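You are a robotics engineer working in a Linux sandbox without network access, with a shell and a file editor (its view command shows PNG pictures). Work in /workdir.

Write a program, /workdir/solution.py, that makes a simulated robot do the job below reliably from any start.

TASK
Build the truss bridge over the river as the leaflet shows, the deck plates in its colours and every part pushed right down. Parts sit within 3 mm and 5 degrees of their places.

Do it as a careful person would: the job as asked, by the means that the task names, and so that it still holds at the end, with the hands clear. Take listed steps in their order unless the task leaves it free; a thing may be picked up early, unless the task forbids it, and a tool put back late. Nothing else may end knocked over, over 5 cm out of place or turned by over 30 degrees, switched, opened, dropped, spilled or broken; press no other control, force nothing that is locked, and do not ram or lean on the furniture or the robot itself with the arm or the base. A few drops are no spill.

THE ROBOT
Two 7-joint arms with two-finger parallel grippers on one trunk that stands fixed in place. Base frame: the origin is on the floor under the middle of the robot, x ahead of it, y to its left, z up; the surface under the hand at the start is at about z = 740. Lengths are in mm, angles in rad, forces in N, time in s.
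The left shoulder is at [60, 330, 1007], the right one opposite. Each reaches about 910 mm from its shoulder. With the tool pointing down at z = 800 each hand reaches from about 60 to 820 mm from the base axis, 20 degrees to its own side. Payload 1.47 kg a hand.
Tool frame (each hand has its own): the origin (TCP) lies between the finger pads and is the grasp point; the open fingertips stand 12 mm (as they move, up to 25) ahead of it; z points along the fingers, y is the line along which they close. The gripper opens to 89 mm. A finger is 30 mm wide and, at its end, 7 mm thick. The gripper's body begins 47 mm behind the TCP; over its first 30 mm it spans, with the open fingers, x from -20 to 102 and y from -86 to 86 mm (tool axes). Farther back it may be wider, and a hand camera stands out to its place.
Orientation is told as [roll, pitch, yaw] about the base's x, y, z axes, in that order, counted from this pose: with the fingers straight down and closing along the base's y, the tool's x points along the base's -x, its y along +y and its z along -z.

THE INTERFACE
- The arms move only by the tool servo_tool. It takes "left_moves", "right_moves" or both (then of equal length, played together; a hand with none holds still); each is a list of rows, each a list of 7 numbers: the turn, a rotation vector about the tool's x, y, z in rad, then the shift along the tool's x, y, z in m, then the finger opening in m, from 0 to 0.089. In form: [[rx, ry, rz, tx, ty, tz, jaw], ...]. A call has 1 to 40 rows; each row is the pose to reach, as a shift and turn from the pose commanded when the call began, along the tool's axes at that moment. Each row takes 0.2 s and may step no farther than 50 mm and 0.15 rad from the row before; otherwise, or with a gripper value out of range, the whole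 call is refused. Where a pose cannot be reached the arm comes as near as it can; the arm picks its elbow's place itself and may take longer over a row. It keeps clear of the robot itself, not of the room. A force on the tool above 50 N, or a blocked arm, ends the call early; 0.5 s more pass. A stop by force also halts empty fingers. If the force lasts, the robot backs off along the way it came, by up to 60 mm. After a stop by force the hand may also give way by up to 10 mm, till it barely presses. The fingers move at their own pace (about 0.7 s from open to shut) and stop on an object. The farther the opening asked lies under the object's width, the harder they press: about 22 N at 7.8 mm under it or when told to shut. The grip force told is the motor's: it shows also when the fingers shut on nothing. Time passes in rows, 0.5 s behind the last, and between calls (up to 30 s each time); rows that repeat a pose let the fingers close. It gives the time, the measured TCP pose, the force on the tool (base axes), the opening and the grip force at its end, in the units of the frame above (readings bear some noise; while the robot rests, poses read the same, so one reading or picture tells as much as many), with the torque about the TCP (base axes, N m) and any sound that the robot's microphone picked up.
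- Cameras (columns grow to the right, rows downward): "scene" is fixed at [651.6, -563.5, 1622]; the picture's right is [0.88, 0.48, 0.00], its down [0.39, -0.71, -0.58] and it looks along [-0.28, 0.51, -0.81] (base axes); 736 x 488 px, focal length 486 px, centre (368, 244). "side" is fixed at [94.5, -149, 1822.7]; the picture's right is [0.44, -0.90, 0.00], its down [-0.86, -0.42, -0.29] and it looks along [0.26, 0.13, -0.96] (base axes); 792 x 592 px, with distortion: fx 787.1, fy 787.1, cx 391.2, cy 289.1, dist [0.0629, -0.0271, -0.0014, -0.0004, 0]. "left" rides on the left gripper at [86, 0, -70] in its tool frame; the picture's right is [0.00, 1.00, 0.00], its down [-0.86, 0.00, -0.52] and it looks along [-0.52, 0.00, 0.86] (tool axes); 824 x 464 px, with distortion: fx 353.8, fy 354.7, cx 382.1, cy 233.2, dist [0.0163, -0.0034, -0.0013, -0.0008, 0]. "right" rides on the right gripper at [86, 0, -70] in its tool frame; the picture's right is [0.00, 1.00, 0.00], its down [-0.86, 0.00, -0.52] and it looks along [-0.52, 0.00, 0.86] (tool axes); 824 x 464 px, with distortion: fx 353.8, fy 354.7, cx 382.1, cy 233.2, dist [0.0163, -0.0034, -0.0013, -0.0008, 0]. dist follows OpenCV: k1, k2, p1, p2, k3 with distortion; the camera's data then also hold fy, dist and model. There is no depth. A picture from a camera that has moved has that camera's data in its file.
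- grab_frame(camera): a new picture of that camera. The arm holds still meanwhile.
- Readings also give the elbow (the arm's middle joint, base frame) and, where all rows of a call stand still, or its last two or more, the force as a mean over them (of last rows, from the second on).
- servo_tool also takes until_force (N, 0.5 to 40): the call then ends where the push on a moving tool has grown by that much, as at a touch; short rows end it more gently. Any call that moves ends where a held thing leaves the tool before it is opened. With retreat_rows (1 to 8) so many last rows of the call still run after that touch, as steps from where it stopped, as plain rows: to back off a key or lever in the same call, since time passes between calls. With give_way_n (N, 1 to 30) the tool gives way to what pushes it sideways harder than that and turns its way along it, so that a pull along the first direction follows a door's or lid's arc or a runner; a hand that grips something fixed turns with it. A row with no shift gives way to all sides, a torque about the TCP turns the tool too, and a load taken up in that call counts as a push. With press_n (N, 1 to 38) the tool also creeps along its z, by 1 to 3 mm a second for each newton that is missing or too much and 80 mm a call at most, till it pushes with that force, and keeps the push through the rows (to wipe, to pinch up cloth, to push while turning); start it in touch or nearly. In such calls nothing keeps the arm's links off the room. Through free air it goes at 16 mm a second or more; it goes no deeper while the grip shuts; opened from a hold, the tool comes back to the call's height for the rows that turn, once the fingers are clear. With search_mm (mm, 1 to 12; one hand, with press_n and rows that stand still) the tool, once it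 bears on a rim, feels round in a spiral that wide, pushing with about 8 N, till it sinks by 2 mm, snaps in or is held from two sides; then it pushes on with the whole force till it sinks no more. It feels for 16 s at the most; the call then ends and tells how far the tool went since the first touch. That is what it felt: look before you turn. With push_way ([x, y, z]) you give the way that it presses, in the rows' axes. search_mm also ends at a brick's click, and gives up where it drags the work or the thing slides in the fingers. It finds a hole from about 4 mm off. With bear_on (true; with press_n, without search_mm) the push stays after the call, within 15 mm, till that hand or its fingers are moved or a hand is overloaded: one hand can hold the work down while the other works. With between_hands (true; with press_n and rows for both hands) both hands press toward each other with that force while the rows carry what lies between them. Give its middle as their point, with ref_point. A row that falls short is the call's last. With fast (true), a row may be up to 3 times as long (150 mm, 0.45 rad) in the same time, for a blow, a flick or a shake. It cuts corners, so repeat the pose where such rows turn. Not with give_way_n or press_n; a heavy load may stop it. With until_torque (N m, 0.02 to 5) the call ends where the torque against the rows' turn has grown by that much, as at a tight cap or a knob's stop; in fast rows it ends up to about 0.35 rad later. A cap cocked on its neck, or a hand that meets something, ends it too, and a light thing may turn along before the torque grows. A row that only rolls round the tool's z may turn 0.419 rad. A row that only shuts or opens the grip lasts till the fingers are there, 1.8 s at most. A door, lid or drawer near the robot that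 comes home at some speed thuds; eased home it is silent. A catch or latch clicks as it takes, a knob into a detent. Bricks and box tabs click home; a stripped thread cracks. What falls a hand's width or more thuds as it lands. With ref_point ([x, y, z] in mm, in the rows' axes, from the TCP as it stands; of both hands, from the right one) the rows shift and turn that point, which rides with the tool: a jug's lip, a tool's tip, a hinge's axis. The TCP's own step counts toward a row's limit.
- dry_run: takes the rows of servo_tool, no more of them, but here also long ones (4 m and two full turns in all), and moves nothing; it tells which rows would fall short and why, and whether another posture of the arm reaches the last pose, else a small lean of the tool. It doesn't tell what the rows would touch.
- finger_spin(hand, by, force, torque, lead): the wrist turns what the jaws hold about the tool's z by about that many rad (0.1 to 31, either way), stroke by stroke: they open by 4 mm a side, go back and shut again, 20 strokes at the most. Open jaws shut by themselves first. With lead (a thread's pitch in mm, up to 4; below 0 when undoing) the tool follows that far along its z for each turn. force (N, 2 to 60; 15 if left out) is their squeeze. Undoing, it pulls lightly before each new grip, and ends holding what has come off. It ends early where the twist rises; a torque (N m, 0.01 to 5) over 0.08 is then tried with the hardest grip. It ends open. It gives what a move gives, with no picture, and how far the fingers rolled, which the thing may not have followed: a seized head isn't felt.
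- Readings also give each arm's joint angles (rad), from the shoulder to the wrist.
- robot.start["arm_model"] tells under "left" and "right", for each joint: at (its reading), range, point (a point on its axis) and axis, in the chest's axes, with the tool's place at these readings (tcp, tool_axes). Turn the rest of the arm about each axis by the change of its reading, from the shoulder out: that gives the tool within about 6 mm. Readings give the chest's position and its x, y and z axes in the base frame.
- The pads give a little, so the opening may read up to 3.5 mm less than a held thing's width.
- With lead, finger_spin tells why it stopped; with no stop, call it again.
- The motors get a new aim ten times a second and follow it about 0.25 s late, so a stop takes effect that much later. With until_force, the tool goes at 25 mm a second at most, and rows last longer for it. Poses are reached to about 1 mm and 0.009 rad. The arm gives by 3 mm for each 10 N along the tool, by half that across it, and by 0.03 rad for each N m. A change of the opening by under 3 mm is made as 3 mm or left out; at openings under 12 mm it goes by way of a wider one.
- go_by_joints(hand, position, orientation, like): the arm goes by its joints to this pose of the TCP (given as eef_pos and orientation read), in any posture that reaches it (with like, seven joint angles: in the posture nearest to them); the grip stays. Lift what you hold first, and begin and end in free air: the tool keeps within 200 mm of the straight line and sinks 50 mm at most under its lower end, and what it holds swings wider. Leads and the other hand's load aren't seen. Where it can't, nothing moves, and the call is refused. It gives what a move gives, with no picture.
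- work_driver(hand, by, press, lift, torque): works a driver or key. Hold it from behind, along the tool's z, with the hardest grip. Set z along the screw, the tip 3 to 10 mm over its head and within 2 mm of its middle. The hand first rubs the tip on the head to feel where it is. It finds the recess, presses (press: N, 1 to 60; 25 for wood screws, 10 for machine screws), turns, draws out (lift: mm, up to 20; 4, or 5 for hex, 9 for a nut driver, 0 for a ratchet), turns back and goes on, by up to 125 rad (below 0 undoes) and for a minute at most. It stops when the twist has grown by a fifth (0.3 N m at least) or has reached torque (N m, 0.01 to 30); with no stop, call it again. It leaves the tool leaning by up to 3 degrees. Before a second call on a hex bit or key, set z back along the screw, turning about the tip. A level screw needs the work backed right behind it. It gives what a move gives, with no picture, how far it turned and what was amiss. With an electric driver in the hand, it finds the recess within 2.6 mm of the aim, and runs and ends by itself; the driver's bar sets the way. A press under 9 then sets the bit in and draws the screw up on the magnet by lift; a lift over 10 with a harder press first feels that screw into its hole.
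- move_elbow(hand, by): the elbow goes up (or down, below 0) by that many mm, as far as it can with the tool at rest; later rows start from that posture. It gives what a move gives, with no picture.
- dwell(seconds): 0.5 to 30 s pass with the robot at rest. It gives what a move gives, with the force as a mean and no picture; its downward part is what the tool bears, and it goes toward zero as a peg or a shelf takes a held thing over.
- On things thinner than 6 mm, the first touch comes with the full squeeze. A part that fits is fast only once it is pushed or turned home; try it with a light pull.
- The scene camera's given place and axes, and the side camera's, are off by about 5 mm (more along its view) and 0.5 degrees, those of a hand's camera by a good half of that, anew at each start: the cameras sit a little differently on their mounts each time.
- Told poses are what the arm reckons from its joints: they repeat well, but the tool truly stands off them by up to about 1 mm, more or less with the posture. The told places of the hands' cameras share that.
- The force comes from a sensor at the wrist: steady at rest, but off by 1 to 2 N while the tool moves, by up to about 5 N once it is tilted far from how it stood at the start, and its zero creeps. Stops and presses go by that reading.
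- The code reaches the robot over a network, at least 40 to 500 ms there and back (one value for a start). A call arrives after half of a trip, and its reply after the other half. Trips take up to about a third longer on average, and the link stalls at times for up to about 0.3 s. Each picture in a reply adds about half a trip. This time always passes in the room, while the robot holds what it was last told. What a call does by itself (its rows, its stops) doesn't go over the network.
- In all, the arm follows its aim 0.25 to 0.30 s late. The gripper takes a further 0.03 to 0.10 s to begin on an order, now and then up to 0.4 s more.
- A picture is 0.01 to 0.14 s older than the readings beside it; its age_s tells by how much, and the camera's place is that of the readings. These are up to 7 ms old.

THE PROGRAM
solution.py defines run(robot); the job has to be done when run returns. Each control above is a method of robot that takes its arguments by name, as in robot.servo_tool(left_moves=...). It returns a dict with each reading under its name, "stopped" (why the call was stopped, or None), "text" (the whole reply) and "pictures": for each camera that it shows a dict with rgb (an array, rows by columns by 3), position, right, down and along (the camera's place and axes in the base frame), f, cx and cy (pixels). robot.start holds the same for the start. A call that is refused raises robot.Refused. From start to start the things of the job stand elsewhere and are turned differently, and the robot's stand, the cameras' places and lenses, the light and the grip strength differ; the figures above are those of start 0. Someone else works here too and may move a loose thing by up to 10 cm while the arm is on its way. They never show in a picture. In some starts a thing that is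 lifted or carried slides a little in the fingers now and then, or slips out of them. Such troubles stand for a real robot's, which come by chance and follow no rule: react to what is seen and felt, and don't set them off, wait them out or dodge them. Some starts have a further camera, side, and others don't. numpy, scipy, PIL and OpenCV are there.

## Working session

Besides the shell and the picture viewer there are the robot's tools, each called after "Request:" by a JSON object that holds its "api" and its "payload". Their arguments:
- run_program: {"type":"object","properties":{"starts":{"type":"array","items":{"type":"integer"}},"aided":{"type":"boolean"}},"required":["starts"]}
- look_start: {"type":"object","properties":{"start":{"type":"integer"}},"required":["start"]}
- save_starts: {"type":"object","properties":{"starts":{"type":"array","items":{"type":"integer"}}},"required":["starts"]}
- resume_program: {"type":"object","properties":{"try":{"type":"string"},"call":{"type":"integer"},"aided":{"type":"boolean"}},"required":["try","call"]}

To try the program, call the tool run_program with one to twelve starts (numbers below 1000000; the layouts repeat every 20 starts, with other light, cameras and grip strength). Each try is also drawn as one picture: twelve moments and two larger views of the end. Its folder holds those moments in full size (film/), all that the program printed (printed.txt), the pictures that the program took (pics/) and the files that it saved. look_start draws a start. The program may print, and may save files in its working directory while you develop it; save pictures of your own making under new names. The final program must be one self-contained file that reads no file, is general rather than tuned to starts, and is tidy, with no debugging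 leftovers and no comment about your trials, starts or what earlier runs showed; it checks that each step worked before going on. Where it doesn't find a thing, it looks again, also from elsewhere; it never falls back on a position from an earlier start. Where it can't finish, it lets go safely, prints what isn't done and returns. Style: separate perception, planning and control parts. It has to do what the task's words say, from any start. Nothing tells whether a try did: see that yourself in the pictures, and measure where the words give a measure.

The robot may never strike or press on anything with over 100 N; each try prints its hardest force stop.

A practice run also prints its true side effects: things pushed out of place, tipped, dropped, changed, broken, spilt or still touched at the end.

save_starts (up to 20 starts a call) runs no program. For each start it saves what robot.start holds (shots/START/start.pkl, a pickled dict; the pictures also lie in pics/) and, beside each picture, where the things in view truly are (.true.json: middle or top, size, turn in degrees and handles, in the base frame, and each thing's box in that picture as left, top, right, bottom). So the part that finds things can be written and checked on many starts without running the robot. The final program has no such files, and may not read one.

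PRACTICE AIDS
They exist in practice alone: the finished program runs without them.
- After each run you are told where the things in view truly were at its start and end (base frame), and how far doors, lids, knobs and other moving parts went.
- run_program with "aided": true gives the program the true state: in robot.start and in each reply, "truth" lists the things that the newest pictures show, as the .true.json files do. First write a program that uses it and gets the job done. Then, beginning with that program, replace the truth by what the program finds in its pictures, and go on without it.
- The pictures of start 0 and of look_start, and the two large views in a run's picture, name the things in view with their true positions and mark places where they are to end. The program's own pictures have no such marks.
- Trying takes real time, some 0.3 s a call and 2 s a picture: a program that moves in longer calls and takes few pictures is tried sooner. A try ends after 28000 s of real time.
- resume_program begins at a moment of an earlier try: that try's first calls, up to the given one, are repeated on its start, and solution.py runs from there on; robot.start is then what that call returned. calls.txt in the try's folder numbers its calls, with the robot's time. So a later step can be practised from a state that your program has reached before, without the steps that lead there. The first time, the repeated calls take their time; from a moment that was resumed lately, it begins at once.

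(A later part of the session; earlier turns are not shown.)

```bash
cd /workdir && cat dev/r_bench.py dev/c_kin.py dev/d_ctl.py
```

```text
class Part:
    def __init__(self, shape, tint, frame):
        self.shape, self.tint, self.frame = shape, tint, frame
        self.seated = False

    @property
    def solids(self):
        return self.shape.solids.moved(self.frame)


def mirrored(*spans):
    return Solids.spanning(*[(side * x0, side * x1, *rest) for x0, x1, *rest in spans
                             for side in (-1, 1)])


class Bench:
    """What is known of the workplace.

    The site frame lies in the middle of the base, with x along the bridge and y away
    from the robot.
    """

    GROUNDS = Solids.spanning((-800, 800, -185, 800, -60, -18), (-380, 380, -130, 180, -18, -7),
                              (-160, 160, -55, 55, -7, 7))
    FITTINGS = mirrored(
        (142, 166, 56, 64, -7, 2), (142, 166, -64, -56, -7, 2),
        (161, 168, 38, 64, -7, 2), (161, 168, -64, -38, -7, 2),
        (217, 227, 64.5, 135.5, -7, 4), (242, 252, 64.5, 135.5, -7, 4),
        (217, 252, 64.5, 74, -7, 4), (217, 252, 126, 135.5, -7, 4),
        (87, 123, 92, 98.5, -7, 6), (87, 123, 107.5, 148.5, -7, 6), (87, 123, 157.5, 164, -7, 6))
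    LEAFLET = Solids(pose(axes=PLAN_ON_LEAFLET[:3, :3]) @ pose((0, 153, -3)), (212, 155, 4)) + \
        Solids.spanning((-212, 212, 50, 195, 0, 90), (-212, 212, 100, 195, 90, 175),
                        (-212, 212, 150, 195, 175, 265))
    RACK = [pose((0, y, 43.5)) for y in (103, 153)]
    ENOUGH = 0.53

    def __init__(self, site):
        self.site = site
        self.grounds = self.GROUNDS.moved(site)
        self.fittings = self.FITTINGS.moved(site)
        self.leaflet = Solids()
        self.parts = []
        self.refuted = []

    @property
    def table(self):
        return self.site[2, 3] - 18

    def standing(self, *left_out):
        """Everything that stands on the table, board and base, but for some parts."""
        return sum((part.solids for part in self.parts if part not in left_out),
                   self.fittings + self.leaflet)

    def obstacles(self, *left_out):
        return self.grounds + self.standing(*left_out)

    def floors(self):
        """The level surfaces on which a loose part may lie, the lowest first."""
        decks = [part.solids[0].grown([0, 2, 9]) for part in self.parts
                 if part.seated and part.shape is GIRDER]
        return sum(decks, self.grounds)

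    def ground(self, view, pixels, height):
        """The points that the pixels show at a height over a floor; NaN out of the work area."""
        floors = self.floors()
        points = view.on_level(pixels, self.table + height)
        for level in floors.frames[1:, 2, 3] + floors.halves[1:, 2]:
            higher = view.on_level(pixels, level + height)
            above = floors.height(higher) > level - 1
            points[above] = higher[above]
        local = apply(inverse(self.site), points)
        points[(np.abs(local[:, :2] - [0, 100]) > [600, 320]).any(1)] = np.nan
        return points

    def laid_flat(self, shape, frame):
        """The nearest pose in which a part lies on one of its faces."""
        up = upper_face(frame)
        floors = self.floors()
        floors = floors[floors.frames[:, 2, 3] < max(frame[2, 3], self.table)]
        level = max(floors.height(frame[None, :3, 3])[0], self.table)
        return pose([*frame[:2, 3], level - (shape.solids.corners() @ up).min()],
                    align(frame[:3, :3] @ up, EZ) @ frame[:3, :3])

    def slope(self, shape, frame):
        """The tilt (a rotation vector) that the ground under a part would give it."""
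        points = apply(frame, grid(*[np.linspace(-0.5, 0.5, 7)] * 3) * (shape.size + 4))
        heights = np.maximum((self.grounds + self.fittings).height(points), self.table)
        terms = np.c_[points[:, :2] - frame[:2, 3], np.ones(len(points))]
        rise_x, rise_y, _ = np.linalg.lstsq(terms, heights, rcond=None)[0]
        return np.array([rise_y, -rise_x, 0])

    def locate(self, views, part, reach):
        """Fits a loose part, lying flat if the pictures allow it; gives its credit and pose."""
        shape, blockers, obstacles = part.shape, self.standing(part), self.obstacles(part)
        reaches = (reach, reach * 2 // 3, 4, 3, 2, 2)

        def trial(start, spread, bonus, sunk):
            frame = fit(views, shape, start, spread, reaches, blockers, part.tint)
            room = shape.solids.moved(frame).clearance(obstacles)
            if not -sunk < room < 7:
                return 0.0, frame
            bonus += 0.02 * (frame[2, 2] > 0.7) - 0.02 * max(0, abs(room) - 2)
            return credit(views, shape, part.tint, frame, blockers) + bonus, frame

        flat, free = [5, 5, 0.05, 1e-4, 1e-4, 0.2], [5, 5, 3, 0.15, 0.15, 0.2]
        laid = self.laid_flat(shape, part.frame)
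        trials = [trial(laid, flat, 0.04, 2.5)]
        slope = self.slope(shape, laid)
        if trials[0][0] < 0.7 or np.abs(slope).max() > 0.01:
            trials.append(trial(part.frame, free, 0, 9))
        if np.abs(slope).max() > 0.05:
            for gain in (0.8, 1.6):
                leaning = pose(laid[:3, 3], rot(gain * slope) @ laid[:3, :3])
                leaning[2, 3] -= min(0, shape.solids.moved(leaning).clearance(self.grounds))
                trials.append(trial(leaning, free, 0, 9))
        return max(trials, key=lambda item: item[0])

    def candidates(self, views, shape, tint, thorough):
        """The parts of one kind that the pictures may show, with their credits."""
        ignored = self.leaflet if thorough else self.standing() + self.grounds[2]
        rough = [item for view in views for item in
                 scan(view, SKETCHES[shape], tint, stances(shape), self.ground, ignored)]
        tried, found = [], []
        for score, frame in sorted(rough, key=lambda item: -item[0]):
            if score < 0.6 or len(tried) == (24 if thorough else 12):
                break
            if any(np.abs(frame[:3, 3] - other[:3, 3]).max() < 6 and
                   np.abs(np.diag(frame[:3, :3].T @ other[:3, :3])).min() > 0.95 for other in tried):
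                continue
            tried.append(frame)
            for start in (frame, frame @ HALF_TURN) if shape in (PIER, TIE) else (frame,):
                part = Part(shape, tint, start)
                worth, part.frame = self.locate(showing(views, start) or views, part, 7)
                found.append((worth, part))
        return sorted(found, key=lambda item: -item[0])

    def loose(self):
        return [part for part in self.parts if not part.seated]

    def confirm(self, views, part, reach):
        """Refits a loose part, also rolled over; tells whether the pictures show it."""
        rolls = {TIE: (0, 1, 2, 3), PIER: (0, 2)}.get(part.shape, (0,))
        before, trials = part.frame, []
        for roll in rolls:
            part.frame = nudged(before, [0, 0, 0, roll * np.pi / 2, 0, 0])
            trials.append(self.locate(views, part, reach))
        worth, frame = max(trials, key=lambda item: item[0])
        part.frame = frame if worth > self.ENOUGH else before
        return worth > self.ENOUGH

    def in_full_view(self, views, part):
        points = apply(part.frame, grid(*[(-0.4, 0.4)] * 2, [0.4]) * part.shape.size)
        others = self.standing(part)
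        return [view for view in views
                if (view.shows(points) & ~others.hide(points, view.eye)).mean() > 0.7]

    def refresh(self, views, part):
        """Refits the loose parts around one, which may be in the fingers' way."""
        for other in self.loose():
            if other is not part and other.solids.clearance(part.solids, 45) < 45:
                seeing = self.in_full_view(views, other)
                if seeing:
                    worth, frame = self.locate(seeing, other, 9)
                    other.frame = frame if worth > self.ENOUGH else other.frame

    def update(self, views, kit, thorough=False):
        """Forgets the loose parts that have gone and looks for all that are missing."""
        for part in self.loose():
            seeing = self.in_full_view(views, part)
            if seeing and not self.confirm(seeing, part, 7):
                self.parts.remove(part)
        for shape, tint in dict.fromkeys(kit):
            missing = kit.count((shape, tint)) - sum(
                part.shape is shape and part.tint == tint for part in self.parts)
            if missing <= 0:
                continue
            for worth, part in self.candidates(views, shape, tint, thorough):
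                if missing and worth > self.ENOUGH and part.solids.clearance(self.standing()) > -5 \
                        and not any(shape is other.shape and gap(part.frame, other.frame)[0] < 8
                                    for other in self.refuted):
                    self.parts.append(part)
                    missing -= 1


# ----------------------------------------------------------------------------
# Planning: the arms' kinematics
# ----------------------------------------------------------------------------

class Chain:
    """Kinematics of one arm. Postures are sought with the elbow upright."""

    LEVER = 200.0
    MARGINS = np.array([[0.1, 0.1, 0.1, 0.75, 0.1, 0.1, 0.15], [0.1, 0.1, 0.1, 0.03, 0.1, 0.1, 0.15]])

    def __init__(self, model, chest):
        self.zero = np.array(model["at"])
        self.limits = np.array(model["range"])
        self.points = apply(chest, model["point"])
        self.axes = unit(model["axis"]) @ chest[:3, :3].T
        axes = Rotation.from_matrix(np.array(model["tool_axes"]).T).as_matrix()
        self.tool = chest @ pose(model["tcp"], axes)
        self.shoulder = self.points[0]
        self.side = np.sign(self.shoulder[1])

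    def forward(self, joints):
        """The tool's pose, with a point on each joint's axis and the axes."""
        turn, shift, points, axes = np.eye(3), np.zeros(3), [], []
        for point, axis, angle in zip(self.points, self.axes, joints - self.zero):
            points.append(turn @ point + shift)
            axes.append(turn @ axis)
            turn = turn @ rot(axis * angle)
            shift = points[-1] - turn @ point
        return pose(shift, turn) @ self.tool, np.array(points), np.array(axes)

    def follow(self, tool, joints):
        """The posture nearest to the given one that reaches a pose, or None."""
        joints = np.array(joints, float)
        for _ in range(25):
            reached, points, axes = self.forward(joints)
            error = np.r_[tool[:3, 3] - reached[:3, 3],
                          self.LEVER * rotvec(tool[:3, :3] @ reached[:3, :3].T)]
            if np.linalg.norm(error) < 0.5:
                return joints
            jacobian = np.vstack([np.cross(axes, reached[:3, 3] - points).T, self.LEVER * axes.T])
            damping = np.diag([50, 50, 5e4, 50, 50, 50, 50])
            step = np.linalg.solve(jacobian.T @ jacobian + damping, jacobian.T @ error)
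            joints += step / max(1.0, np.abs(step).max() / 0.4)
        return None

    def posture(self, tool):
        """Joint angles for a pose, or None where it is out of reach."""
        yaw, lean = yaw_and_lean(tool[:3, :3])
        wrist = tool[:3, 3] - 200 * tool[:3, 2]
        bearing = np.arctan2(*(wrist - self.shoulder)[1::-1])
        joints = np.array([-self.side * bearing, 0.2, 0, 2.1, 0, 0.85,
                           self.side * wrap(yaw - bearing - np.pi)])
        steps = 1 + int(np.linalg.norm(lean) / 0.5)
        for share in np.arange(1, steps + 1) / steps:
            axes = rot(lean * share) @ tool_axes(yaw)
            joints = self.follow(pose(wrist + 200 * axes[:, 2], axes), joints)
            if joints is None:
                return None
        joints[6] = wrap(joints[6])
        return joints

    def leeway(self, joints):
        """How far the nearest joint stands from the end of its range, less a margin."""
        return min((joints - self.limits[:, 0] - self.MARGINS[0]).min(),
                   (self.limits[:, 1] - joints - self.MARGINS[1]).min())

    def reaches(self, tool):
        joints = self.posture(tool)
        return joints is not None and self.limits[3, 0] + 0.6 < joints[3] < self.limits[3, 1]

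    def forearm(self, joints):
        _, points, _ = self.forward(joints)
        reach = points[5] - points[3]
        return Solids(pose(points[3] + reach / 2, align(EZ, unit(reach))),
                      (55, 55, np.linalg.norm(reach) / 2 + 55))

    def bearing(self, position):
        return np.arctan2(position[1] - self.shoulder[1], position[0] - self.shoulder[0])

    def wrist_turn(self, tool, near):
        """The tool's yaw from the middle of the wrist's range, wound as near as may be to `near`."""
        yaw = yaw_and_lean(tool[:3, :3])[0]
        return near + wrap(yaw - self.bearing(tool[:3, 3]) - np.pi - near)

    def between(self, ends, turns, count):
        """Poses at even steps from one pose to another, with the wrist's turn at each given."""
        leans = [yaw_and_lean(tool[:3, :3])[1] for tool in ends]
        poses = [ends[0]]
        for share in np.arange(1, count + 1) / count:
            position, wound, lean = (first * (1 - share) + last * share for first, last in
                                     ([tool[:3, 3] for tool in ends], turns, leans))
            poses.append(pose(position, rot(lean) @ tool_axes(wound + self.bearing(position) + np.pi)))
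        return poses

    def path(self, start, joints, stops, stride, turn):
        """Poses on the straight ways through some stops, turning as the wrist's range allows."""
        poses, wound = [start], self.wrist_turn(start, self.side * joints[6])
        for stop in stops:
            distance, angle = gap(poses[-1], stop)
            if distance < 0.01 and angle < 1e-4:
                continue
            posture = self.posture(stop) if angle > 0.2 or distance > 150 else None
            turns = wound, self.wrist_turn(stop, wound if posture is None else self.side * posture[6])
            count = int(np.ceil(max(distance / stride, abs(turns[1] - turns[0]) / turn / 2, 1)))
            while True:
                leg = self.between((poses[-1], stop), turns, count)
                widest = max(gap(a, b)[1] for a, b in zip(leg, leg[1:]))
                if widest <= turn:
                    break
                count = int(count * widest / turn) + 1
            poses, wound = poses + leg[1:], turns[1]
        return poses[1:] or [start]


class Arm:
    STRIDE = 40.0
    TURN = 0.14

    def __init__(self, robot, hand, readings):
        self.robot, self.hand, self.readings = robot, hand, readings
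        chest = pose(readings["chest position"], np.array(readings["chest axes"]).T)
        self.chain = Chain(robot.start["arm_model"][hand], chest)
        self.aim = self.pose
        self.jaw = min(self.opening + 0.2, 89.0)
        self.text = ""

    @property
    def pose(self):
        roll, pitch, yaw = self.readings[self.hand + "_orientation"]
        return pose(self.readings[self.hand + "_eef_pos"], tool_axes(yaw, pitch, roll))

    @property
    def opening(self):
        return self.readings[self.hand + "_opening"]

    @property
    def force(self):
        return np.array(self.readings[self.hand + "_wrist_force"])

    @property
    def joints(self):
        return np.array(self.readings[self.hand + "_joint angles"])

    def rows(self, poses):
        back = inverse(self.aim)
        steps = [back @ p for p in poses]
        return [[*rotvec(s[:3, :3]), *(s[:3, 3] / 1000), self.jaw / 1000] for s in steps]

    def note(self, reply, aim):
        self.readings.update(reply)
        self.text = reply["text"]
        self.aim = aim
        distance, angle = gap(self.aim, self.pose)
        if reply["stopped"] or distance > 4 or angle > 0.03:
            self.aim = self.pose
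            return False
        return True

    def play(self, poses, **options):
        reply = self.robot.servo_tool(**{self.hand + "_moves": self.rows(poses)}, **options)
        return self.note(reply, poses[-1])

    def swing(self, goal):
        joints = self.chain.posture(goal)
        yaw, pitch, roll = Rotation.from_matrix(goal[:3, :3] @ FINGERS_DOWN).as_euler("ZYX")
        reply = self.robot.go_by_joints(hand=self.hand, position=goal[:3, 3].tolist(),
                                        orientation=[roll, pitch, yaw], like=joints.tolist())
        return self.note(reply, goal)

    def move(self, *goals, stride=STRIDE, **options):
        poses, joints = [self.aim], self.joints
        for goal in goals:
            poses += self.chain.way(poses[-1], joints, goal, stride, self.TURN)
            posture = self.chain.posture(goal)
            joints = joints if posture is None or gap(goal, self.aim)[1] < 0.2 else posture
        poses = poses[1:]
        while poses:
            turned = np.cumsum([gap(a, b)[1] for a, b in zip([self.aim] + poses, poses[:40])])
            count = int(np.sum(turned < 3.0))
            if not self.play(poses[:count], **options):
                return False
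            poses = poses[count:]
        return True

    def grip(self, jaw, rows=1):
        self.jaw = float(np.clip(jaw, 0, 89))
        return self.play([self.aim] * rows)
```

```bash
cd /workdir && cat dev/e_plan.py
```

```text
# ----------------------------------------------------------------------------
# Planning: the order of building, grasps and routes
# ----------------------------------------------------------------------------

class Place:
    """Where a part goes. It sits by two points of its own on the places under it."""

    def __init__(self, shape, tint, position, yaw, seats):
        self.shape, self.tint, self.seats = shape, tint, seats
        self.nominal = pose(position, rot(EZ * yaw))
        self.part = None

    @property
    def name(self):
        kind = f"{self.tint} plate" if self.shape is PLATE else self.shape.name
        return f"the {kind} at ({self.nominal[0, 3]:.0f}, {self.nominal[1, 3]:.0f}) on the base"

    @property
    def supports(self):
        return list(dict.fromkeys(under for under, _ in self.seats))

    def goal(self):
        """The part's pose on the supports as they were last seen."""
        own = np.array([point for _, point in self.seats], float)
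        found = np.array([apply(under.part.frame @ inverse(under.nominal) @ self.nominal, point)
                          for under, point in self.seats])
        yaws = [np.arctan2(*(points[1] - points[0])[1::-1]) for points in (own, found)]
        axes = rot(EZ * (yaws[1] - yaws[0]))
        return pose(found.mean(0) - axes @ own.mean(0), axes)


def building_steps(base, tints):
    """The leaflet's steps in their order; each is a list of places."""
    ground, crosswise = Place(BASE, None, (0, 0, 0), 0, []), np.pi / 2
    ground.part = base
    piers = [Place(PIER, "wood", (x, 0, 27), crosswise, [(ground, (a, 0, -20)) for a in (-25, 25)])
             for x in PIER_PLACES]
    girder = Place(GIRDER, "wood", (0, 0, 52), 0,
                   [(pier, (x, 0, -5)) for pier, x in zip(piers, PIER_PLACES)])
    plates = [Place(PLATE, tint, (x, 0, 62), 0, [(girder, (0, y, -5)) for y in (-14, 14)])
              for x, tint in zip(PLATE_PLACES, tints)]
    trusses = [Place(TRUSS, "wood", (0, y, 84.5), 0,
                     [(pier, (x, 0, -37.5)) for pier, x in zip(piers, PIER_PLACES)])
               for y in TRUSS_PLACES]
    ties = [Place(TIE, "wood", (x, 0, 124), crosswise,
                  [(truss, (y, 0, -2)) for truss, y in zip(trusses, TRUSS_PLACES)])
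            for x in TIE_PLACES]
    return [piers, [girder], plates[2:4], plates[1::3], plates[::5], trusses[:1], trusses[1:],
            ties[::2], ties[1:2]]


class Grasp:
    """A way to hold a part. `hold` is the tool's pose in the part's frame."""

    def __init__(self, hold, width, cost):
        self.hold, self.width, self.cost = hold, width, cost


def pad_contact(shape, tip):
    """Where pads whose tips are at that pose would meet a part: its width between them,
    its middle, the area touched and the centre of that area. None if they do not grip."""
    points = apply(tip, grid(np.arange(-17, 17.1, 2), [0], np.arange(1, -36, -2)))
    inside = (np.abs(apply(inverse(tip), points)[:, 0]) < 15.5) & (apply(inverse(tip), points)[:, 2] < 0)
    solids, across = shape.solids, tip[:3, 1]
    local = (points - solids.frames[:, None, :3, 3]) @ solids.frames[:, :3, :3]
    own_across = np.abs(across @ solids.frames[:, :3, :3])
    met = ((np.abs(local) < solids.halves[:, None]) | (own_across[:, None] > 0.9)).all(2)
    faces, areas = [], []
    for side in (-1, 1):
        extent = side * solids.frames[:, :3, 3] @ across + (own_across * solids.halves).sum(1)
        heights = np.where(met, extent[:, None], -np.inf).max(0)
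        faces.append(heights.max())
        areas.append(inside & (heights > heights.max() - 0.3))
    both = areas[0] & areas[1]
    if both.sum() * 4 < 80:
        return None
    return sum(faces), (faces[1] - faces[0]) / 2, both.sum() * 4, points[both].mean(0)


@functools.cache
def grasps(shape, up):
    """The grasps of a part that has that face up, the surest first."""
    up, found = np.array(up), []
    thickness = shape.size @ np.abs(up)
    for across in np.vstack([np.eye(3), -np.eye(3)]):
        if abs(across @ up) > 0.5 or shape.size @ np.abs(across) > 76:
            continue
        side = np.cross(across, up)
        length = min(shape.size @ np.abs(side), 130)
        for pitch, offset, share in itertools.product(
                np.radians(np.arange(-60, 61, 15)),
                (0, -0.15, 0.15, -0.25, 0.25, -0.35, 0.35, -0.42, 0.42), (1, 0.8, 0.62, 0.45, 0.3)):
            corner = 15 * abs(np.sin(pitch))
            depth = share * min(thickness - 1.5, 19 + corner)
            approach = -np.cos(pitch) * up - np.sin(pitch) * side
            tip = pose(offset * length * side + (thickness / 2 - depth + corner) * up,
                       np.array([np.cross(across, approach), across, approach]).T)
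            contact = pad_contact(shape, tip)
            if contact:
                width, middle, area, centre = contact
                hold = nudged(tip, [0, middle, -finger_reach(width - 2), 0, 0, 0])
                lever = abs(centre @ side) * (0.04 if shape is not TIE else 0.02)
                found.append(Grasp(hold, width, 2 * abs(pitch) + lever + 300 / area + 2 * (1 - share)))
    return sorted(found, key=lambda grasp: grasp.cost)


class Move:
    """One carry of a part, to its place in the bridge or to a spot on the board."""

    def __init__(self, hand, part, grasp, jaw, target, release, place):
        self.hand, self.part, self.grasp, self.jaw = hand, part, grasp, jaw
        self.target, self.release, self.place = target, release, place
        self.pick = part.frame @ grasp.hold


class Drag:
    """A slide of a flat part under the shut fingertips, to where it can be grasped."""

    def __init__(self, hand, part, pick, shift):
        self.hand, self.part, self.pick, self.shift = hand, part, pick, shift


def backed(tool, distance):
    return shifted(tool, -distance * tool[:3, 2])


class Planner:
    OUTSKIRTS = mirrored((505, 900, -185, 600, -18, 4), (560, 900, -185, 600, -18, 100))
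    SPOTS = np.vstack([grid(range(200, 351, 25), range(-90, 151, 30), [0]),
                       grid((420, 460), range(-60, 181, 40), [0]), grid((0, 50, 100), [-95], [0])])

    def __init__(self, bench, chains):
        self.bench, self.chains = bench, chains
        self.outskirts = self.OUTSKIRTS.moved(bench.site)
        self.failed = []

    def hands_for(self, position):
        """The hands that may work at a position, the nearer first."""
        left = position[1] - self.bench.site[1, 3] * 0.7
        hands = HANDS if left > 0 else HANDS[::-1]
        return hands if abs(left) < 130 else hands[:1]

    def reach_cost(self, hand, tool):
        chain = self.chains[hand]
        joints = chain.posture(tool)
        if joints is None or chain.leeway(joints) < 0 or \
                chain.forearm(joints).clearance(self.bench.leaflet) < 15:
            return np.inf
        return 2 * max(0, 0.2 - chain.leeway(joints))

    def tool_cost(self, hand, tool, width, spares, obstacles):
        """What speaks against closing or opening the fingers at a pose, and the opening for it."""
        if tool[2, 2] > -0.45 or abs(tool[2, 1]) > 0.45 or \
                fingers(width).moved(tool).clearance(obstacles, 1) < 0.3:
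            return np.inf, None
        options = []
        for rank, spare in enumerate(spares):
            shape = gripper(width + spare)
            swept = sum((shape.moved(backed(tool, back)) for back in (20, 45)), shape.moved(tool))
            if swept.clearance(obstacles, 1) > 0.3:
                tight = shape.grown([2.5, 2.5, 0]).moved(tool).clearance(obstacles, 1) < 0
                options.append((0.5 * rank + 1.2 * tight + (swept.clearance(self.outskirts, 1) < 0),
                                width + spare))
                if not tight:
                    break
        if not options:
            return np.inf, None
        cost, jaw = min(options)
        cost += 2 * sum(gap(tool, other)[0] < 10 and gap(tool, other)[1] < 0.2 for other in self.failed)
        lifted = shifted(tool, np.clip(self.bench.table + 130 - tool[2, 3], 40, 90) * EZ)
        return cost + self.reach_cost(hand, tool) + self.reach_cost(hand, lifted), jaw

    def direct(self, part, place, limit):
        """The best single carry of a part into its place, if one costs less than the limit."""
        obstacles, goal = self.bench.obstacles(part), place.goal()
        goals = [goal, nudged(goal, [0, 0, 0, 0, 0, np.pi])]
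        if part.shape is PLATE and part.frame[2, 2] < 0:
            part.frame = part.frame @ HALF_TURN
        lowest, best = limit, None
        for rank, hand in enumerate(self.hands_for(part.frame[:3, 3])):
            for grasp in grasps(part.shape, tuple(upper_face(part.frame))):
                if grasp.cost >= lowest:
                    break
                cost = grasp.cost + 0.5 * rank + 2 * np.arccos(np.clip(-grasp.hold[2, 2], -1, 1)) ** 2
                if cost >= lowest:
                    continue
                ends = [(*self.tool_cost(hand, goal @ grasp.hold, grasp.width, (12, 7), obstacles), goal)
                        for goal in goals]
                end_cost, release, goal = min(ends, key=lambda end: end[0])
                if cost + end_cost >= lowest:
                    continue
                start_cost, jaw = self.tool_cost(hand, part.frame @ grasp.hold, grasp.width,
                                                 (18, 9), obstacles)
                if cost + end_cost + start_cost < lowest:
                    lowest = cost + end_cost + start_cost
                    best = Move(hand, part, grasp, jaw, goal, release, place)
        return best

    def free_poses(self, hand, part, up):
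        """Poses on the board with that face up and room around them, the roomiest first."""
        side, standing, found = -self.chains[hand].side, self.bench.standing(part), []
        for spot, yaw in itertools.product(self.SPOTS * [side, 1, 1], np.arange(4) * np.pi / 4):
            frame = self.bench.site @ pose(spot + 40 * EZ, rot(EZ * yaw) @ align(up, EZ))
            frame = self.bench.laid_flat(part.shape, frame)
            room = part.shape.solids[0].moved(frame).clearance(standing + self.bench.grounds[2], 45)
            if room > 14 and np.abs(self.bench.slope(part.shape, frame)).max() < 0.01:
                found.append((room - 0.03 * np.hypot(abs(spot[0]) - 230, spot[1]), frame))
        found.sort(key=lambda item: -item[0])
        return [frame @ pose(axes=rot(up * turn)) for _, frame in found for turn in (0, np.pi)]

    def set_down(self, hand, grasp, poses, obstacles):
        """The carries with one grasp that end in one of some poses."""
        for target in poses:
            cost, release = self.tool_cost(hand, target @ grasp.hold, grasp.width, (20,), obstacles)
            if cost < 1.5:
                yield target, release

    def leads_on(self, part, frame, suits):
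        before, part.frame = part.frame, frame
        suited = suits(part)
        part.frame = before
        return suited

    def dragged(self, part, suits):
        """A drag after which `suits` holds, or None."""
        top = part.solids[0].corners()[0, :, 2].max()
        if top - part.solids.corners()[..., 2].min() > 20:
            return None
        obstacles, middle = self.bench.obstacles(part), part.frame[:3, 3]
        hand, touches = self.hands_for(middle)[0], []
        for lean, swing, turn in itertools.product((0.3, 0.55, -0.3), (0, -0.6, 0.6), (0, np.pi)):
            heading = self.chains[hand].bearing(middle) + swing
            tool = pose(middle, rot(EZ * heading) @ rot(-EY * lean) @ tool_axes(turn))
            corners = fingers(0).moved(tool).corners().reshape(-1, 3)
            tip = corners[corners[:, 2] < corners[:, 2].min() + 0.5].mean(0)
            touches.append(shifted(tool, [*middle[:2], top] - tip))
        touches = sorted(((self.tool_cost(hand, tool, 0, (4,), obstacles)[0], tool) for tool in touches),
                         key=lambda touch: touch[0])
        for shift in np.vstack([45 * spokes(8), 90 * spokes(8)]) @ self.bench.site[:3, :3].T:
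            rooms = [part.solids.moved(pose(share * shift + 2 * EZ)).clearance(obstacles, 1)
                     for share in np.linspace(0, 1, 7)]
            if min(rooms) < min(rooms[0], 1) - 0.5:
                continue
            usable = [tool for cost, tool in touches[:4] if np.isfinite(
                cost + self.tool_cost(hand, shifted(tool, shift), 0, (4,), obstacles)[0])]
            if usable and self.leads_on(part, shifted(part.frame, shift), suits):
                return Drag(hand, part, usable[0], shift)
        return None

    def carrying_grasps(self, hand, part, ups, obstacles):
        """The best few grasps with which a part can be set down with one of some faces up."""
        up, options, usable = upper_face(part.frame), [], []
        for grasp, new_up in itertools.product(grasps(part.shape, tuple(up)), ups):
            lean = np.arccos(np.clip(-grasp.hold[:3, 2] @ new_up, -1, 1))
            if lean < 1.1 and abs(grasp.hold[:3, 1] @ new_up) < 0.5:
                options.append((grasp.cost + 4 * lean ** 2 * (new_up @ up < 0.5), grasp, new_up))
        for cost, grasp, new_up in sorted(options, key=lambda option: option[0]):
            if len(usable) >= 6 and cost > usable[5][0]:
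                break
            lowest = (gripper(grasp.width).moved(grasp.hold).corners() @ new_up).min()
            room = lowest - (part.shape.solids.corners() @ new_up).min()
            if room > 1:
                extra, jaw = self.tool_cost(hand, part.frame @ grasp.hold, grasp.width, (18, 9), obstacles)
                if np.isfinite(extra):
                    usable.append((cost + extra + (room < 2.5), grasp, new_up, jaw))
                    usable.sort(key=lambda option: option[0])
        return [option[1:] for option in usable[:6]]

    def staged(self, part, ups, suits):
        """A carry to a free spot, with one of some faces up, after which `suits` holds."""
        obstacles = self.bench.obstacles(part)
        for hand in self.hands_for(part.frame[:3, 3]):
            free = {tuple(up): self.free_poses(hand, part, up)[:120] for up in ups}
            for grasp, up, jaw in self.carrying_grasps(hand, part, ups, obstacles):
                ends = self.set_down(hand, grasp, free[tuple(up)], obstacles)
                for target, release in itertools.islice(ends, 4):
                    if self.leads_on(part, target, suits):
                        return Move(hand, part, grasp, jaw, target, release, None)
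        return None

    def towards(self, part, place):
        """The carry into its place, or one that tips a lying part on towards upright."""
        move, up = self.direct(part, place, 4.5), upper_face(part.frame)
        if move is None and part.shape in (PIER, TIE) and up[2] < 0.5:
            move = self.staged(part, [EZ] if up[0] else [EX, -EX], lambda part: self.towards(part, place))
        return move

    def by_carrying(self, part, place):
        return (self.towards(part, place)
                or self.staged(part, [upper_face(part.frame)], lambda part: self.towards(part, place))
                or self.direct(part, place, 9))

    def plan(self, part, place):
        """The next thing to do to bring a part into its place, or None."""
        return self.by_carrying(part, place) or \
            self.dragged(part, lambda part: self.by_carrying(part, place))

    def lookouts(self, hand, target, distance, count, turn=0.0):
        """Tool poses from which the hand's camera sees a point from different sides."""
        chain, obstacles, found = self.chains[hand], self.bench.obstacles(), []
        for pitch, yaw in itertools.product((0.45, 0.2, -0.1), np.array([3, 1, 5, 7, 4, 2, 6]) * np.pi / 4):
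            yaw = chain.bearing(target) + chain.side * (yaw + turn)
            axes = tool_axes(yaw, pitch)
            eye = target - distance * axes @ CAMERA_SIGHT
            tool = pose(eye - axes @ CAMERA_SEAT, axes)
            if all(abs(wrap(yaw - other)) > 1.2 for other, _ in found) and \
                    gripper(89).moved(tool).clearance(obstacles) > 25 and \
                    not self.bench.leaflet.hide(target[None], eye)[0] and \
                    np.isfinite(self.reach_cost(hand, tool)):
                found.append((yaw, tool))
        return [tool for _, tool in found[:count]]

    def route(self, hand, start, joints, goal, load, obstacles):
        """Poses to pass on the way to a goal; `load` is what rides on the tool."""
        chain = self.chains[hand]
        needed = min(load.moved(tool).clearance(obstacles, 16) for tool in (start, goal)) - 1
        towards_robot, options = -self.bench.site[:3, 1], []
        for height, bulge in itertools.product([None, *range(840, 1081, 30)], (0, 70, 140)):
            ends = [tool if height is None else pose([*tool[:2, 3], height], tool[:3, :3])
                    for tool in (start, goal)]
            if height is not None and height < min(start[2, 3], goal[2, 3]):
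                continue
            level = chain.path(ends[0], joints, ends[1:], 20, 0.15)
            middle = [shifted(level[len(level) // 2], bulge * towards_robot)] if bulge else []
            stops = [ends[0], *middle, ends[1], goal]
            poses = chain.path(start, joints, stops, 20, 0.15)
            room = min(load.moved(tool).clearance(obstacles, 16) for tool in poses)
            checked = poses[::4] + stops[:-1] * (height is not None)
            if room >= needed and all(chain.reaches(tool) for tool in checked):
                return stops
            options.append((room, stops))
        room, stops = max(options, key=lambda option: option[0])
        return stops if room > min(needed, 2) else None
```

```bash
cd /workdir && cat dev/data.py; cat dev/xlib2.py; cat dev/e6.py; cat v/t2.py; cat v/t3.py; cat v/t8.py; cat mont.py
```

```text
import pickle,glob,os,numpy as np,cv2
np.set_printoptions(precision=2,suppress=True,linewidth=170)
def load(run):
    return pickle.load(open(f'/workdir/runs/{run}/log.pkl','rb'))
def runs(prefix): return [os.path.basename(d) for d in sorted(glob.glob(f'/workdir/runs/{prefix}_start*'))]
def code(*names):
    return ''.join(open(f'/workdir/dev/{n}.py').read() for n in names)
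def tool_of(l):
    r,p,y=l[3][l[1]+'_orientation']; return G['pose'](l[3][l[1]+'_eef_pos'],G['tool_axes'](y,p,r))
def view_of(l,corr=np.eye(4)):
    v=G['View'](l[2],corr); v.rgb=l[2]['rgb']
    if l[1] in('left','right'):
        v.tool=tool_of(l); v.opening=l[3][l[1]+'_opening']; v.blockers=G['fingers'](v.opening).grown(1.0).moved(v.tool)
    return v
NAME={'river base':'BASE','bridge pier':'PIER','pegged girder':'GIRDER','deck plate':'PLATE','side truss':'TRUSS','notched tie':'TIE'}
def true_pose(t):
    n=t['name']; yaw=np.radians(t['yaw'])+(np.pi/2 if n in('bridge pier','notched tie') else 0)
    c=np.array(t['centre'],float)+[0,0,{'pegged girder':-4,'side truss':-34}.get(n,0)]
    return G['pose'](c,G['rot']([0,0,yaw]))
def draw(v,items,k=2,box=None,blockers=None):
    im=cv2.resize(np.ascontiguousarray(v.rgb[:,:,::-1]),None,fx=k,fy=k,interpolation=cv2.INTER_CUBIC)
    for sh,fr,*c in items:
        p,_,_=sh.edges(fr,v.eye); ok=v.shows(p)
        if blockers is not None: ok&=~blockers.hide(p,v.eye)
        for u in v.project(p[ok]):
            u=((u+0.5)*k-0.5); cv2.circle(im,(int(round(u[0]*16)),int(round(u[1]*16))),12,c[0] if c else (255,0,255),-1,cv2.LINE_AA,4)
    if box is not None: x,y,w,h=[int(b*k) for b in box]; im=im[max(0,y):y+h,max(0,x):x+w]
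    return im
def draw_solids(im,v,S,k=2,col=(0,255,0)):
    for c in S.corners():
        h=cv2.convexHull(((v.project(c)+0.5)*k-0.5).astype(np.float32)).astype(np.int32); cv2.polylines(im,[h],True,col,1,cv2.LINE_AA)
    return im
G={}
def use(g,*names):
    exec(code(*names),g); G.update(g)
def ortho(items,o,ax,ay,rx,ry,k,shape=None):
    # items: (view, frame); plane o+x*ax+y*ay in the frame
    xs=np.arange(rx[0],rx[1],1/k); ys=np.arange(ry[1],ry[0],-1/k)
    X,Y=np.meshgrid(xs,ys); P=np.array(o)+X[...,None]*ax+Y[...,None]*ay
    acc=[]
    for v,fr in items:
        W=G['apply'](fr,P.reshape(-1,3)); ok=v.shows(W).reshape(X.shape)
        im=G['sample'](v.rgb.astype(np.float32),v.project(W).reshape(*X.shape,2)); im[~ok]=np.nan; acc.append(im)
    import warnings; warnings.simplefilter('ignore')
    im=np.nan_to_num(np.nanmedian(acc,0))[:,:,::-1].astype(np.uint8).copy()
    st=10 if k<8 else 5
    for x in range(int(np.ceil(rx[0]/st))*st,int(rx[1]),st):
        u=int(round((x-rx[0])*k)); im[::4,u]=255,255,0
        if x%(2*st)==0: cv2.putText(im,str(x),(u+2,12),0,0.4,(255,255,255),1)
    for y in range(int(np.ceil(ry[0]/st))*st,int(ry[1]),st):
        u=min(im.shape[0]-1,int(round((ry[1]-y)*k))); im[u,::4]=255,255,0
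        if y%(2*st)==0: cv2.putText(im,str(y),(2,u-2),0,0.4,(255,255,255),1)
    return im

import pickle
class Dev:
    def __init__(s,robot):
        s.r=robot; s.rd=dict(robot.start); s.arm={h:Arm(robot,h,s.rd) for h in HANDS}; s.log=[]
    def pic(s,c,tag=''):
        r=s.r.grab_frame(camera=c)
        s.log.append((tag,c,r['pictures'][c],{k:v for k,v in s.rd.items() if k not in('pictures','text','arm_model','truth')},r.get('truth'))); return r
    def show(s,h,tag=''):
        l=s.rd; print(tag,'t',l['t'],'p',l[h+'_eef_pos'],'o',l[h+'_orientation'],'F',l[h+'_wrist_force'],'op',l[h+'_opening'],l[h+'_finger_force'],'q',np.round(l[h+'_joint angles'],2),'stop',l['stopped'])
    def save(s,n='log.pkl'): pickle.dump(s.log,open(n,'wb'))
    def look(s,target,dist,yaw,pitch,roll=0):
        R=tool_axes(yaw,pitch,roll); a=R@np.array([-0.517,0,0.856])
        return pose(np.array(target)-a*dist-R@np.array([86,0,-70.]),R)
    def fly(s,h,T,z=900,**k):
        a=s.arm[h]; g=[]
        z=max(z,min(a.aim[2,3],T[2,3]))
        if a.aim[2,3]<z-2: g.append(shifted(a.aim,[0,0,z-a.aim[2,3]]))
        if T[2,3]<z-2: g.append(shifted(T,[0,0,z-T[2,3]]))
        return a.move(*g,T,**k)
    def extra(s,h):
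        return [l for l in s.arm[h].text.split('\n') if not re.match(r'(left_|right_|chest|t:|truth)',l)]
def run(robot):
    x=Dev(robot); pi=np.pi
    SG={'left':1,'right':-1}
    out=open('out.txt','w')
    def P(*a): print(*a,file=out,flush=True)
    ALL=[]
    for h in HANDS:
        def wrapn(a):
            old=a.note
            def note(reply,aim):
                ALL.append((a.hand,aim,{k:v for k,v in reply.items() if k!='pictures'}))
                if reply['stopped'] and 'force on the tool changed' not in reply['stopped']: P('   STOP',reply['t'],reply['stopped'])
                for l in reply['text'].split('\n'):
                    if not re.match(r'(left_|right_|chest|t:|truth|left joints|right joints|stopped)',l): P('   TXT',reply['t'],l)
                return old(reply,aim)
            a.note=note
        wrapn(x.arm[h])
    def st(h,tag):
        l=x.rd; P(' ',tag,'t',l['t'],'p',l[h+'_eef_pos'],'F',l[h+'_wrist_force'],'op',l[h+'_opening'],'q',np.round(l[h+'_joint angles'],2),'stop' if l['stopped'] else '')
    TR={}
    def note(r):
        for t in r.get('truth') or []: TR[(t['name'],tuple(t['centre']))]=t
    note(robot.start)
    def swing(h,T):
        a=x.arm[h]
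        try: ok=a.swing(T); P('  swing',ok,np.round(a.joints-a.chain.posture(T),2),x.rd['t'])
        except robot.Refused as e: P('  REFUSED',e); a.move(T)
    for h in HANDS: swing(h,pose([380,300*SG[h],1060],tool_axes(0.4*SG[h],0.45)))
    for h in HANDS: note(x.pic(h,'first'))
    sc=x.pic('scene','first'); note(sc)
    B=np.array([t for t in TR.values() if t['name']=='river base'][0]['centre'])+[0,0,7]
    park=lambda h: pose([340,B[1]*0.5+420*SG[h],1000],tool_axes(SG[h]*pi/2))
    for h in HANDS: swing(h,park(h)); note(x.pic(h,'park'))
    things=list(TR.values())
    def near(truth,name,c):
        L=[t for t in truth if t['name']==name]
        return min(L,key=lambda t:np.linalg.norm(np.array(t['centre'])-c)) if L else None
    cur=[None]
    def rel(a,u): return np.round(apply(inverse(a.pose),u['centre']),1),u['tilt']
    def job(t,goal,gyaw,jaw,above_top,h=None):
        c=np.array(t['centre'],float); name=t['name']
        h=h or ('left' if c[1]>=B[1]-1 else 'right'); a=x.arm[h]; s=SG[h]
        if cur[0] and cur[0]!=h: x.arm[cur[0]].move(shifted(x.arm[cur[0]].aim,[0,0,max(0,980-x.arm[cur[0]].aim[2,3])])); swing(cur[0],park(cur[0]))
        cur[0]=h
        P(name,c,h,'goal',goal)
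        def grasp(t):
            yaw=np.radians(t['yaw'])+(0 if name in('deck plate','pegged girder','side truss') else pi/2)
            c=np.array(t['centre'],float); hh=t['size'][2]/2
            Ts=[pose(c,tool_axes(yaw+d)) for d in(0,pi)]
            T=min(Ts,key=lambda T:abs(a.chain.wrist_turn(T,np.zeros(7))-(-s*1.2)))
            if t['tilt']>4:
                d=c[:2]-B[:2]-[25,0]; e=np.abs(d)-[155,380]; k=int(np.argmax(e)); n=np.zeros(3); n[k]=np.sign(d[k])
                T[:3,:3]=rot(np.cross(EZ,n)*np.radians(t['tilt']))@T[:3,:3]
            return nudged(T,[0,0,-hh-above_top,0,0,0])
        a.jaw=jaw
        for k in range(3):
            G=grasp(t); x.fly(h,shifted(G,[0,0,60]),z=940)
            r=x.pic(h,'pre '+name); u=near(r['truth'],name,c) or t
            d=np.linalg.norm(np.array(u['centre'])-t['centre']); t=u; c=np.array(t['centre'],float)
            if d<3: break
            P('  MOVED',d,u['centre'],u['tilt'])
        G=grasp(t)
        if t['tilt']>40: P('  SKIP'); return
        a.move(shifted(G,[0,0,20]));a.move(G,until_force=12); st(h,'down'); a.grip(0,3); st(h,'grip')
        P('  rel0',rel(a,near(x.rd['truth'],name,c)))
        H=pose(goal+[0,0,above_top],tool_axes(gyaw*s))
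        ok=x.fly(h,shifted(H,[0,0,25]),z=max(goal[2]+45+above_top,900 if name!='side truss' else 930))
        if not ok:
            st(h,'LOST'); x.pic(h,'lost '+name); x.pic('scene','lost '+name); a.grip(jaw); return
        r=x.pic(h,'hover '+name); u=near(r['truth'],name,a.aim[:3,3]); P('  rel1',rel(a,u))
        H=shifted(H,[goal[0]-u['centre'][0],goal[1]-u['centre'][1],goal[2]+25-u['foot_top_z'][1]])
        a.move(shifted(H,[0,0,15]))
        a.move(shifted(H,[0,0,-5]),stride=2,until_force=6); st(h,'touch'); P('  above',a.pose[2,3]-H[2,3])
        if a.pose[2,3]-H[2,3]>2.5:
            a.play([a.aim]*3,press_n=9,search_mm=3); st(h,'search'); a.aim=a.pose;  P('  above',a.pose[2,3]-H[2,3])
        a.grip(a.opening+10,3)
        a.move(shifted(a.aim,[0,0,60]))
        r=x.pic(h,'left '+name); u=near(r['truth'],name,goal); P('  left',np.array(u['centre'])-goal,u['yaw'],u['tilt'],u['foot_top_z'])
    of=lambda n:sorted([t for t in things if t['name']==n],key=lambda t:-t['centre'][1])
    def colour(t):
        for tag,cam,p,_,tr in x.log:
            d=np.array(t['centre'])-p['position']; z=d@p['along']; u,v=int(p['cx']+p['f']*(d@p['right'])/z),int(p['cy']+p['f']*(d@p['down'])/z)
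            if 0<=v<p['rgb'].shape[0]-3 and 0<=u<p['rgb'].shape[1]-3 and any(q['centre']==t['centre'] for q in tr):
                r,g,b=np.median(p['rgb'][v-2:v+3,u-2:u+3].reshape(-1,3),0)
                if b>1.2*r and b>60: return 0
                if g>1.7*b and g>0.65*r and r>100: return 1
                if r>1.8*g and r>100: return 2
        return 1
    try:
        for t,y in zip(of('bridge pier'),(105,-105)): job(t,B+[0,y,49],0,50,-5)
        job(of('pegged girder')[0],B+[0,0,58],pi/2,57,6)
        pl=sorted(of('deck plate'),key=colour)
        for t,y in zip(pl,(22,-22,66,-66,110,-110)): job(t,B+[0,y,60],pi/2,64,14)
        tr=sorted(of('side truss'),key=lambda t:t['centre'][0])
        for t,xx in zip(tr,(-32,32)): job(t,B+[xx,0,120],pi/2,24,1,'left' if B[1]>0 else 'right')
        for t,y in zip(of('notched tie'),(75,0,-75)): job(t,B+[0,y,125],0,26,11)
        x.fly(cur[0],park(cur[0]),z=960)
    except Exception as e:
        import traceback; P(traceback.format_exc())
    finally:
        x.log.append(('truth',None,None,None,list(TR.values())))
        x.save(); pickle.dump(ALL,open('all.pkl','wb'))
import sys,time; sys.path.insert(0,'dev'); sys.path.insert(0,'.')
from data import *; from mont import mont
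use(globals(),'a_geom','b_shape','b_kit','p_view','q_find','r_bench')
cal=pickle.load(open('v/cal006.pkl','rb'))
def board_cast(views,B):
    P=apply(B,grid([*range(-370,-170,8),*range(170,370,8)],range(-120,175,8),[-7]))
    return np.median(np.concatenate([sample(v.chroma,v.project(P[v.shows(P)])) for v in views if v.shows(P).any()]),0)
res=[]
for run in runs('006')[int(sys.argv[1])::2]:
    L=load(run); T=L[-1][4]
    for h in HANDS:
        if (run,h) not in cal or (h=='right' and run[-2:] in('23','26')): continue
        corr,B=cal[run,h]
        views=[view_of(l,corr) for l in L[:-1] if l[1]==h and l[0] in('first','sur0','sur1')]
        c=board_cast(views,B)
        for v in views: v.cast=c
        b=Bench(B)
        lf=[t for l in L for t in l[4] or [] if t['name']=='bridge leaflet']
        t0=time.time()
        print(run,h,end=' ')
        LF=pose([*lf[0]['centre'][:2],740],rot(EZ*np.radians(lf[0]['yaw'])))@pose([0,-96.5,0]) if lf else B@pose([0,210,-18])
        b.leaflet=Solids(pose(axes=rot(EX*np.pi/3))@pose((0,153,-3)),(210,153,3)).moved(LF)
        for y in b.RACK_PLACES: b.parts.append(Part(TRUSS,'wood',B@pose((0,y,43.5))))
        for sh,tint in [(PLATE,'red'),(PLATE,'yellow'),(PLATE,'blue'),(GIRDER,'wood'),(PIER,'wood'),(TIE,'wood')]:
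            C=b.candidates(views,sh,tint,False); new=[]
            for cr,p in C:
                f=p.frame; sc=0
                if cr>0.6 and all(p.solids.clearance(q.solids)>-3 for q in new): new.append(p)
                tt=[t for t in T if NAME.get(t['name'])==sh.name.upper()]
                t=min(tt,key=lambda t:np.linalg.norm(t['centre']-f[:3,3]))
                d=f[:3,3]-t['centre']+([0,0,4] if sh is GIRDER else 0)
                res.append(dict(run=run,h=h,sh=sh.name,tint=tint,cr=cr,sc=sc,f=f,t=t,d=d,tilt=np.degrees(np.arccos(np.clip(f[2,2],-1,1))),pen=sh.solids.moved(f).clearance(b.obstacles()),B=B))
            b.parts+=new
        print('%.0fs'%(time.time()-t0),flush=True)
pickle.dump(res,open('v/t2_%s.pkl'%sys.argv[1],'wb'))
import sys; sys.path.insert(0,'dev')
from data import *
R=sum((pickle.load(open(f'v/t2_{k}.pkl','rb')) for k in (0,1)),[])
for sh in('plate','girder','pier','tie'):
    S=[r for r in R if r['sh']==sh]
    good=lambda r:np.linalg.norm(r['d'])<4.5 and abs(r['tilt']-r['t']['tilt'])<15
    near=lambda r:np.linalg.norm(r['d'])<25
    best={}
    for r in S:
        if near(r):
            k=(r['run'],r['h'],tuple(r['t']['centre']))
            if k not in best or r['cr']>best[k]['cr']: best[k]=r
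    own=[r for r in best.values() if (r['t']['centre'][1]-r['B'][1,3])*(1 if r['h']=='left' else -1)>-70]
    G=[r for r in own if good(r)]
    print(sh,'n',len(S),'own',len(own),'good',len(G),'credit',np.percentile([r['cr'] for r in G],[0,10,50,100]),'scan',np.percentile([r['sc'] for r in G],[0,10,50]),'pen',np.percentile([r['pen'] for r in G],[0,10,50]))
    print('   d mean',np.mean([r['d'] for r in G],0),'sd',np.std([r['d'] for r in G],0),'tilt err',np.percentile([abs(r['tilt']-r['t']['tilt']) for r in G],[50,90,100]))
    for r in own:
        if not good(r): print('   BAD',r['run'],r['h'],r['t']['centre'],r['t']['tilt'],'cr %.2f tilt %.0f pen %.1f'%(r['cr'],r['tilt'],r['pen']),r['d'])
    F=sorted([r for r in S if not near(r)],key=lambda r:-r['cr'])
    print('   false',[(round(r['cr'],2),round(r['pen'])) for r in F[:10]])
# offline planner test on the true layouts
import sys,time,json; sys.path.insert(0,'dev'); sys.path.insert(0,'.')
from data import *
use(globals(),'a_geom','b_shape','b_kit','p_view','q_find','r_bench','c_kin','e_plan')
def world(s):
    S=pickle.load(open(f'shots/{s}/start.pkl','rb')); seen={}
    ch={h:Chain(S['arm_model'][h],pose(S['chest position'],np.array(S['chest axes']).T)) for h in HANDS}
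    for f in glob.glob(f'shots/{s}/pics/*.true.json'):
        T=json.load(open(f)); T=T if isinstance(T,list) else T.get('things',T)
        for t in T: seen[t['name'],tuple(t['centre'])]=t
    T=list(seen.values()); B=pose([t for t in T if t['name']=='river base'][0]['centre'],rot(-EZ*np.pi/2))
    b=Bench(B); lf=pickle.load(open('v/leaflets.pkl','rb')).get(s); b.leaflet=b.LEAFLET.moved(pose([*lf['centre'][:2],740],rot(EZ*np.radians(lf['yaw'])))@pose([0,-96.5,0]) if lf else B@pose((0,203,-18)))
    for t in T:
        if t['name'] not in NAME or t['name']=='river base': continue
        sh=globals()[NAME[t['name']]]; f=true_pose(t)
        if sh is TRUSS: f[2,3]+=37.5
        if t['tilt']>60: f=f@pose(axes=rot(EX*np.pi/2))
        elif t['tilt']>3:
            sl=b.slope(sh,f)
            if np.linalg.norm(sl)>0.01: f[:3,:3]=rot(unit(sl)*np.radians(t['tilt']))@f[:3,:3]
            f[2,3]-=min(0,sh.solids.moved(f).clearance(b.grounds))
        b.parts.append(Part(sh,'wood',f))
    for side in(1,-1):
        for p,c in zip(sorted([p for p in b.parts if p.shape is PLATE],key=lambda p:side*p.frame[1,3])[:3],PLATE_TINTS): p.tint=c
    return b,ch
if __name__=='__main__':
  for s in range(int(sys.argv[1]),20,int(sys.argv[2])):
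    b,ch=world(s); P=Planner(b,ch); out=[]; t0=time.time(); tr=0
    for step in building_steps(Part(BASE,None,b.site),['red','yellow','blue','blue','yellow','red']):
        for place in step:
            part=min([p for p in b.loose() if p.shape is place.shape and p.tint==place.tint],key=lambda p:gap(p.frame,place.goal())[0])
            txt=''
            for k in range(5):
                m=P.plan(part,place)
                if isinstance(m,Drag): txt+=' DRAG%s %s'%(m.shift,m.pick[:3,2]); part.frame=shifted(part.frame,m.shift); continue
                if m is None: txt+=' NONE@%s'%apply(inverse(b.site),part.frame[:3,3]).round(); part.frame=place.goal(); break
                e=m.target@m.grasp.hold; t1=time.time()
                load=gripper(m.grasp.width)+part.shape.solids.moved(inverse(m.grasp.hold))
                r=P.route(m.hand,shifted(m.pick,30*EZ),ch[m.hand].posture(m.pick),shifted(e,30*EZ),load,b.obstacles(part)); tr+=time.time()-t1
                lean=lambda T:round(np.degrees(np.arccos(-T[2,2])))
                if k or not m.place or lean(e)>3 or r is None or m.grasp.cost>2.2 or m.jaw-m.grasp.width<10: txt+=' [%s %d>%d w%.0f+%.0f c%.1f %s]'%(m.hand[0],lean(m.pick),lean(e),m.grasp.width,m.jaw-m.grasp.width,m.grasp.cost,'NOROUTE' if r is None else '')
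                part.frame=m.target
                if m.place: break
            part.frame=place.goal(); part.seated=True; place.part=part
            if txt: out.append(part.shape.name+txt)
    print(s,'%.0fs/%.0fs'%(time.time()-t0,tr),'; '.join(out),flush=True)
import sys,cv2,numpy as np
def mont(ims,out,cols=2,scale=1.0):
    ims=[cv2.imread(i) if isinstance(i,str) else i for i in ims]
    ims=[cv2.resize(i,None,fx=scale,fy=scale,interpolation=cv2.INTER_CUBIC if scale>1 else cv2.INTER_AREA) for i in ims]
    H=max(i.shape[0] for i in ims);W=max(i.shape[1] for i in ims)
    ims=[cv2.copyMakeBorder(i,0,H-i.shape[0],0,W-i.shape[1],0) for i in ims]
    while len(ims)%cols: ims.append(np.zeros_like(ims[0]))
    cv2.imwrite(out,np.vstack([np.hstack(ims[k:k+cols]) for k in range(0,len(ims),cols)]))
if __name__=='__main__':
    mont(sys.argv[4:],sys.argv[1],int(sys.argv[2]),float(sys.argv[3]))
```

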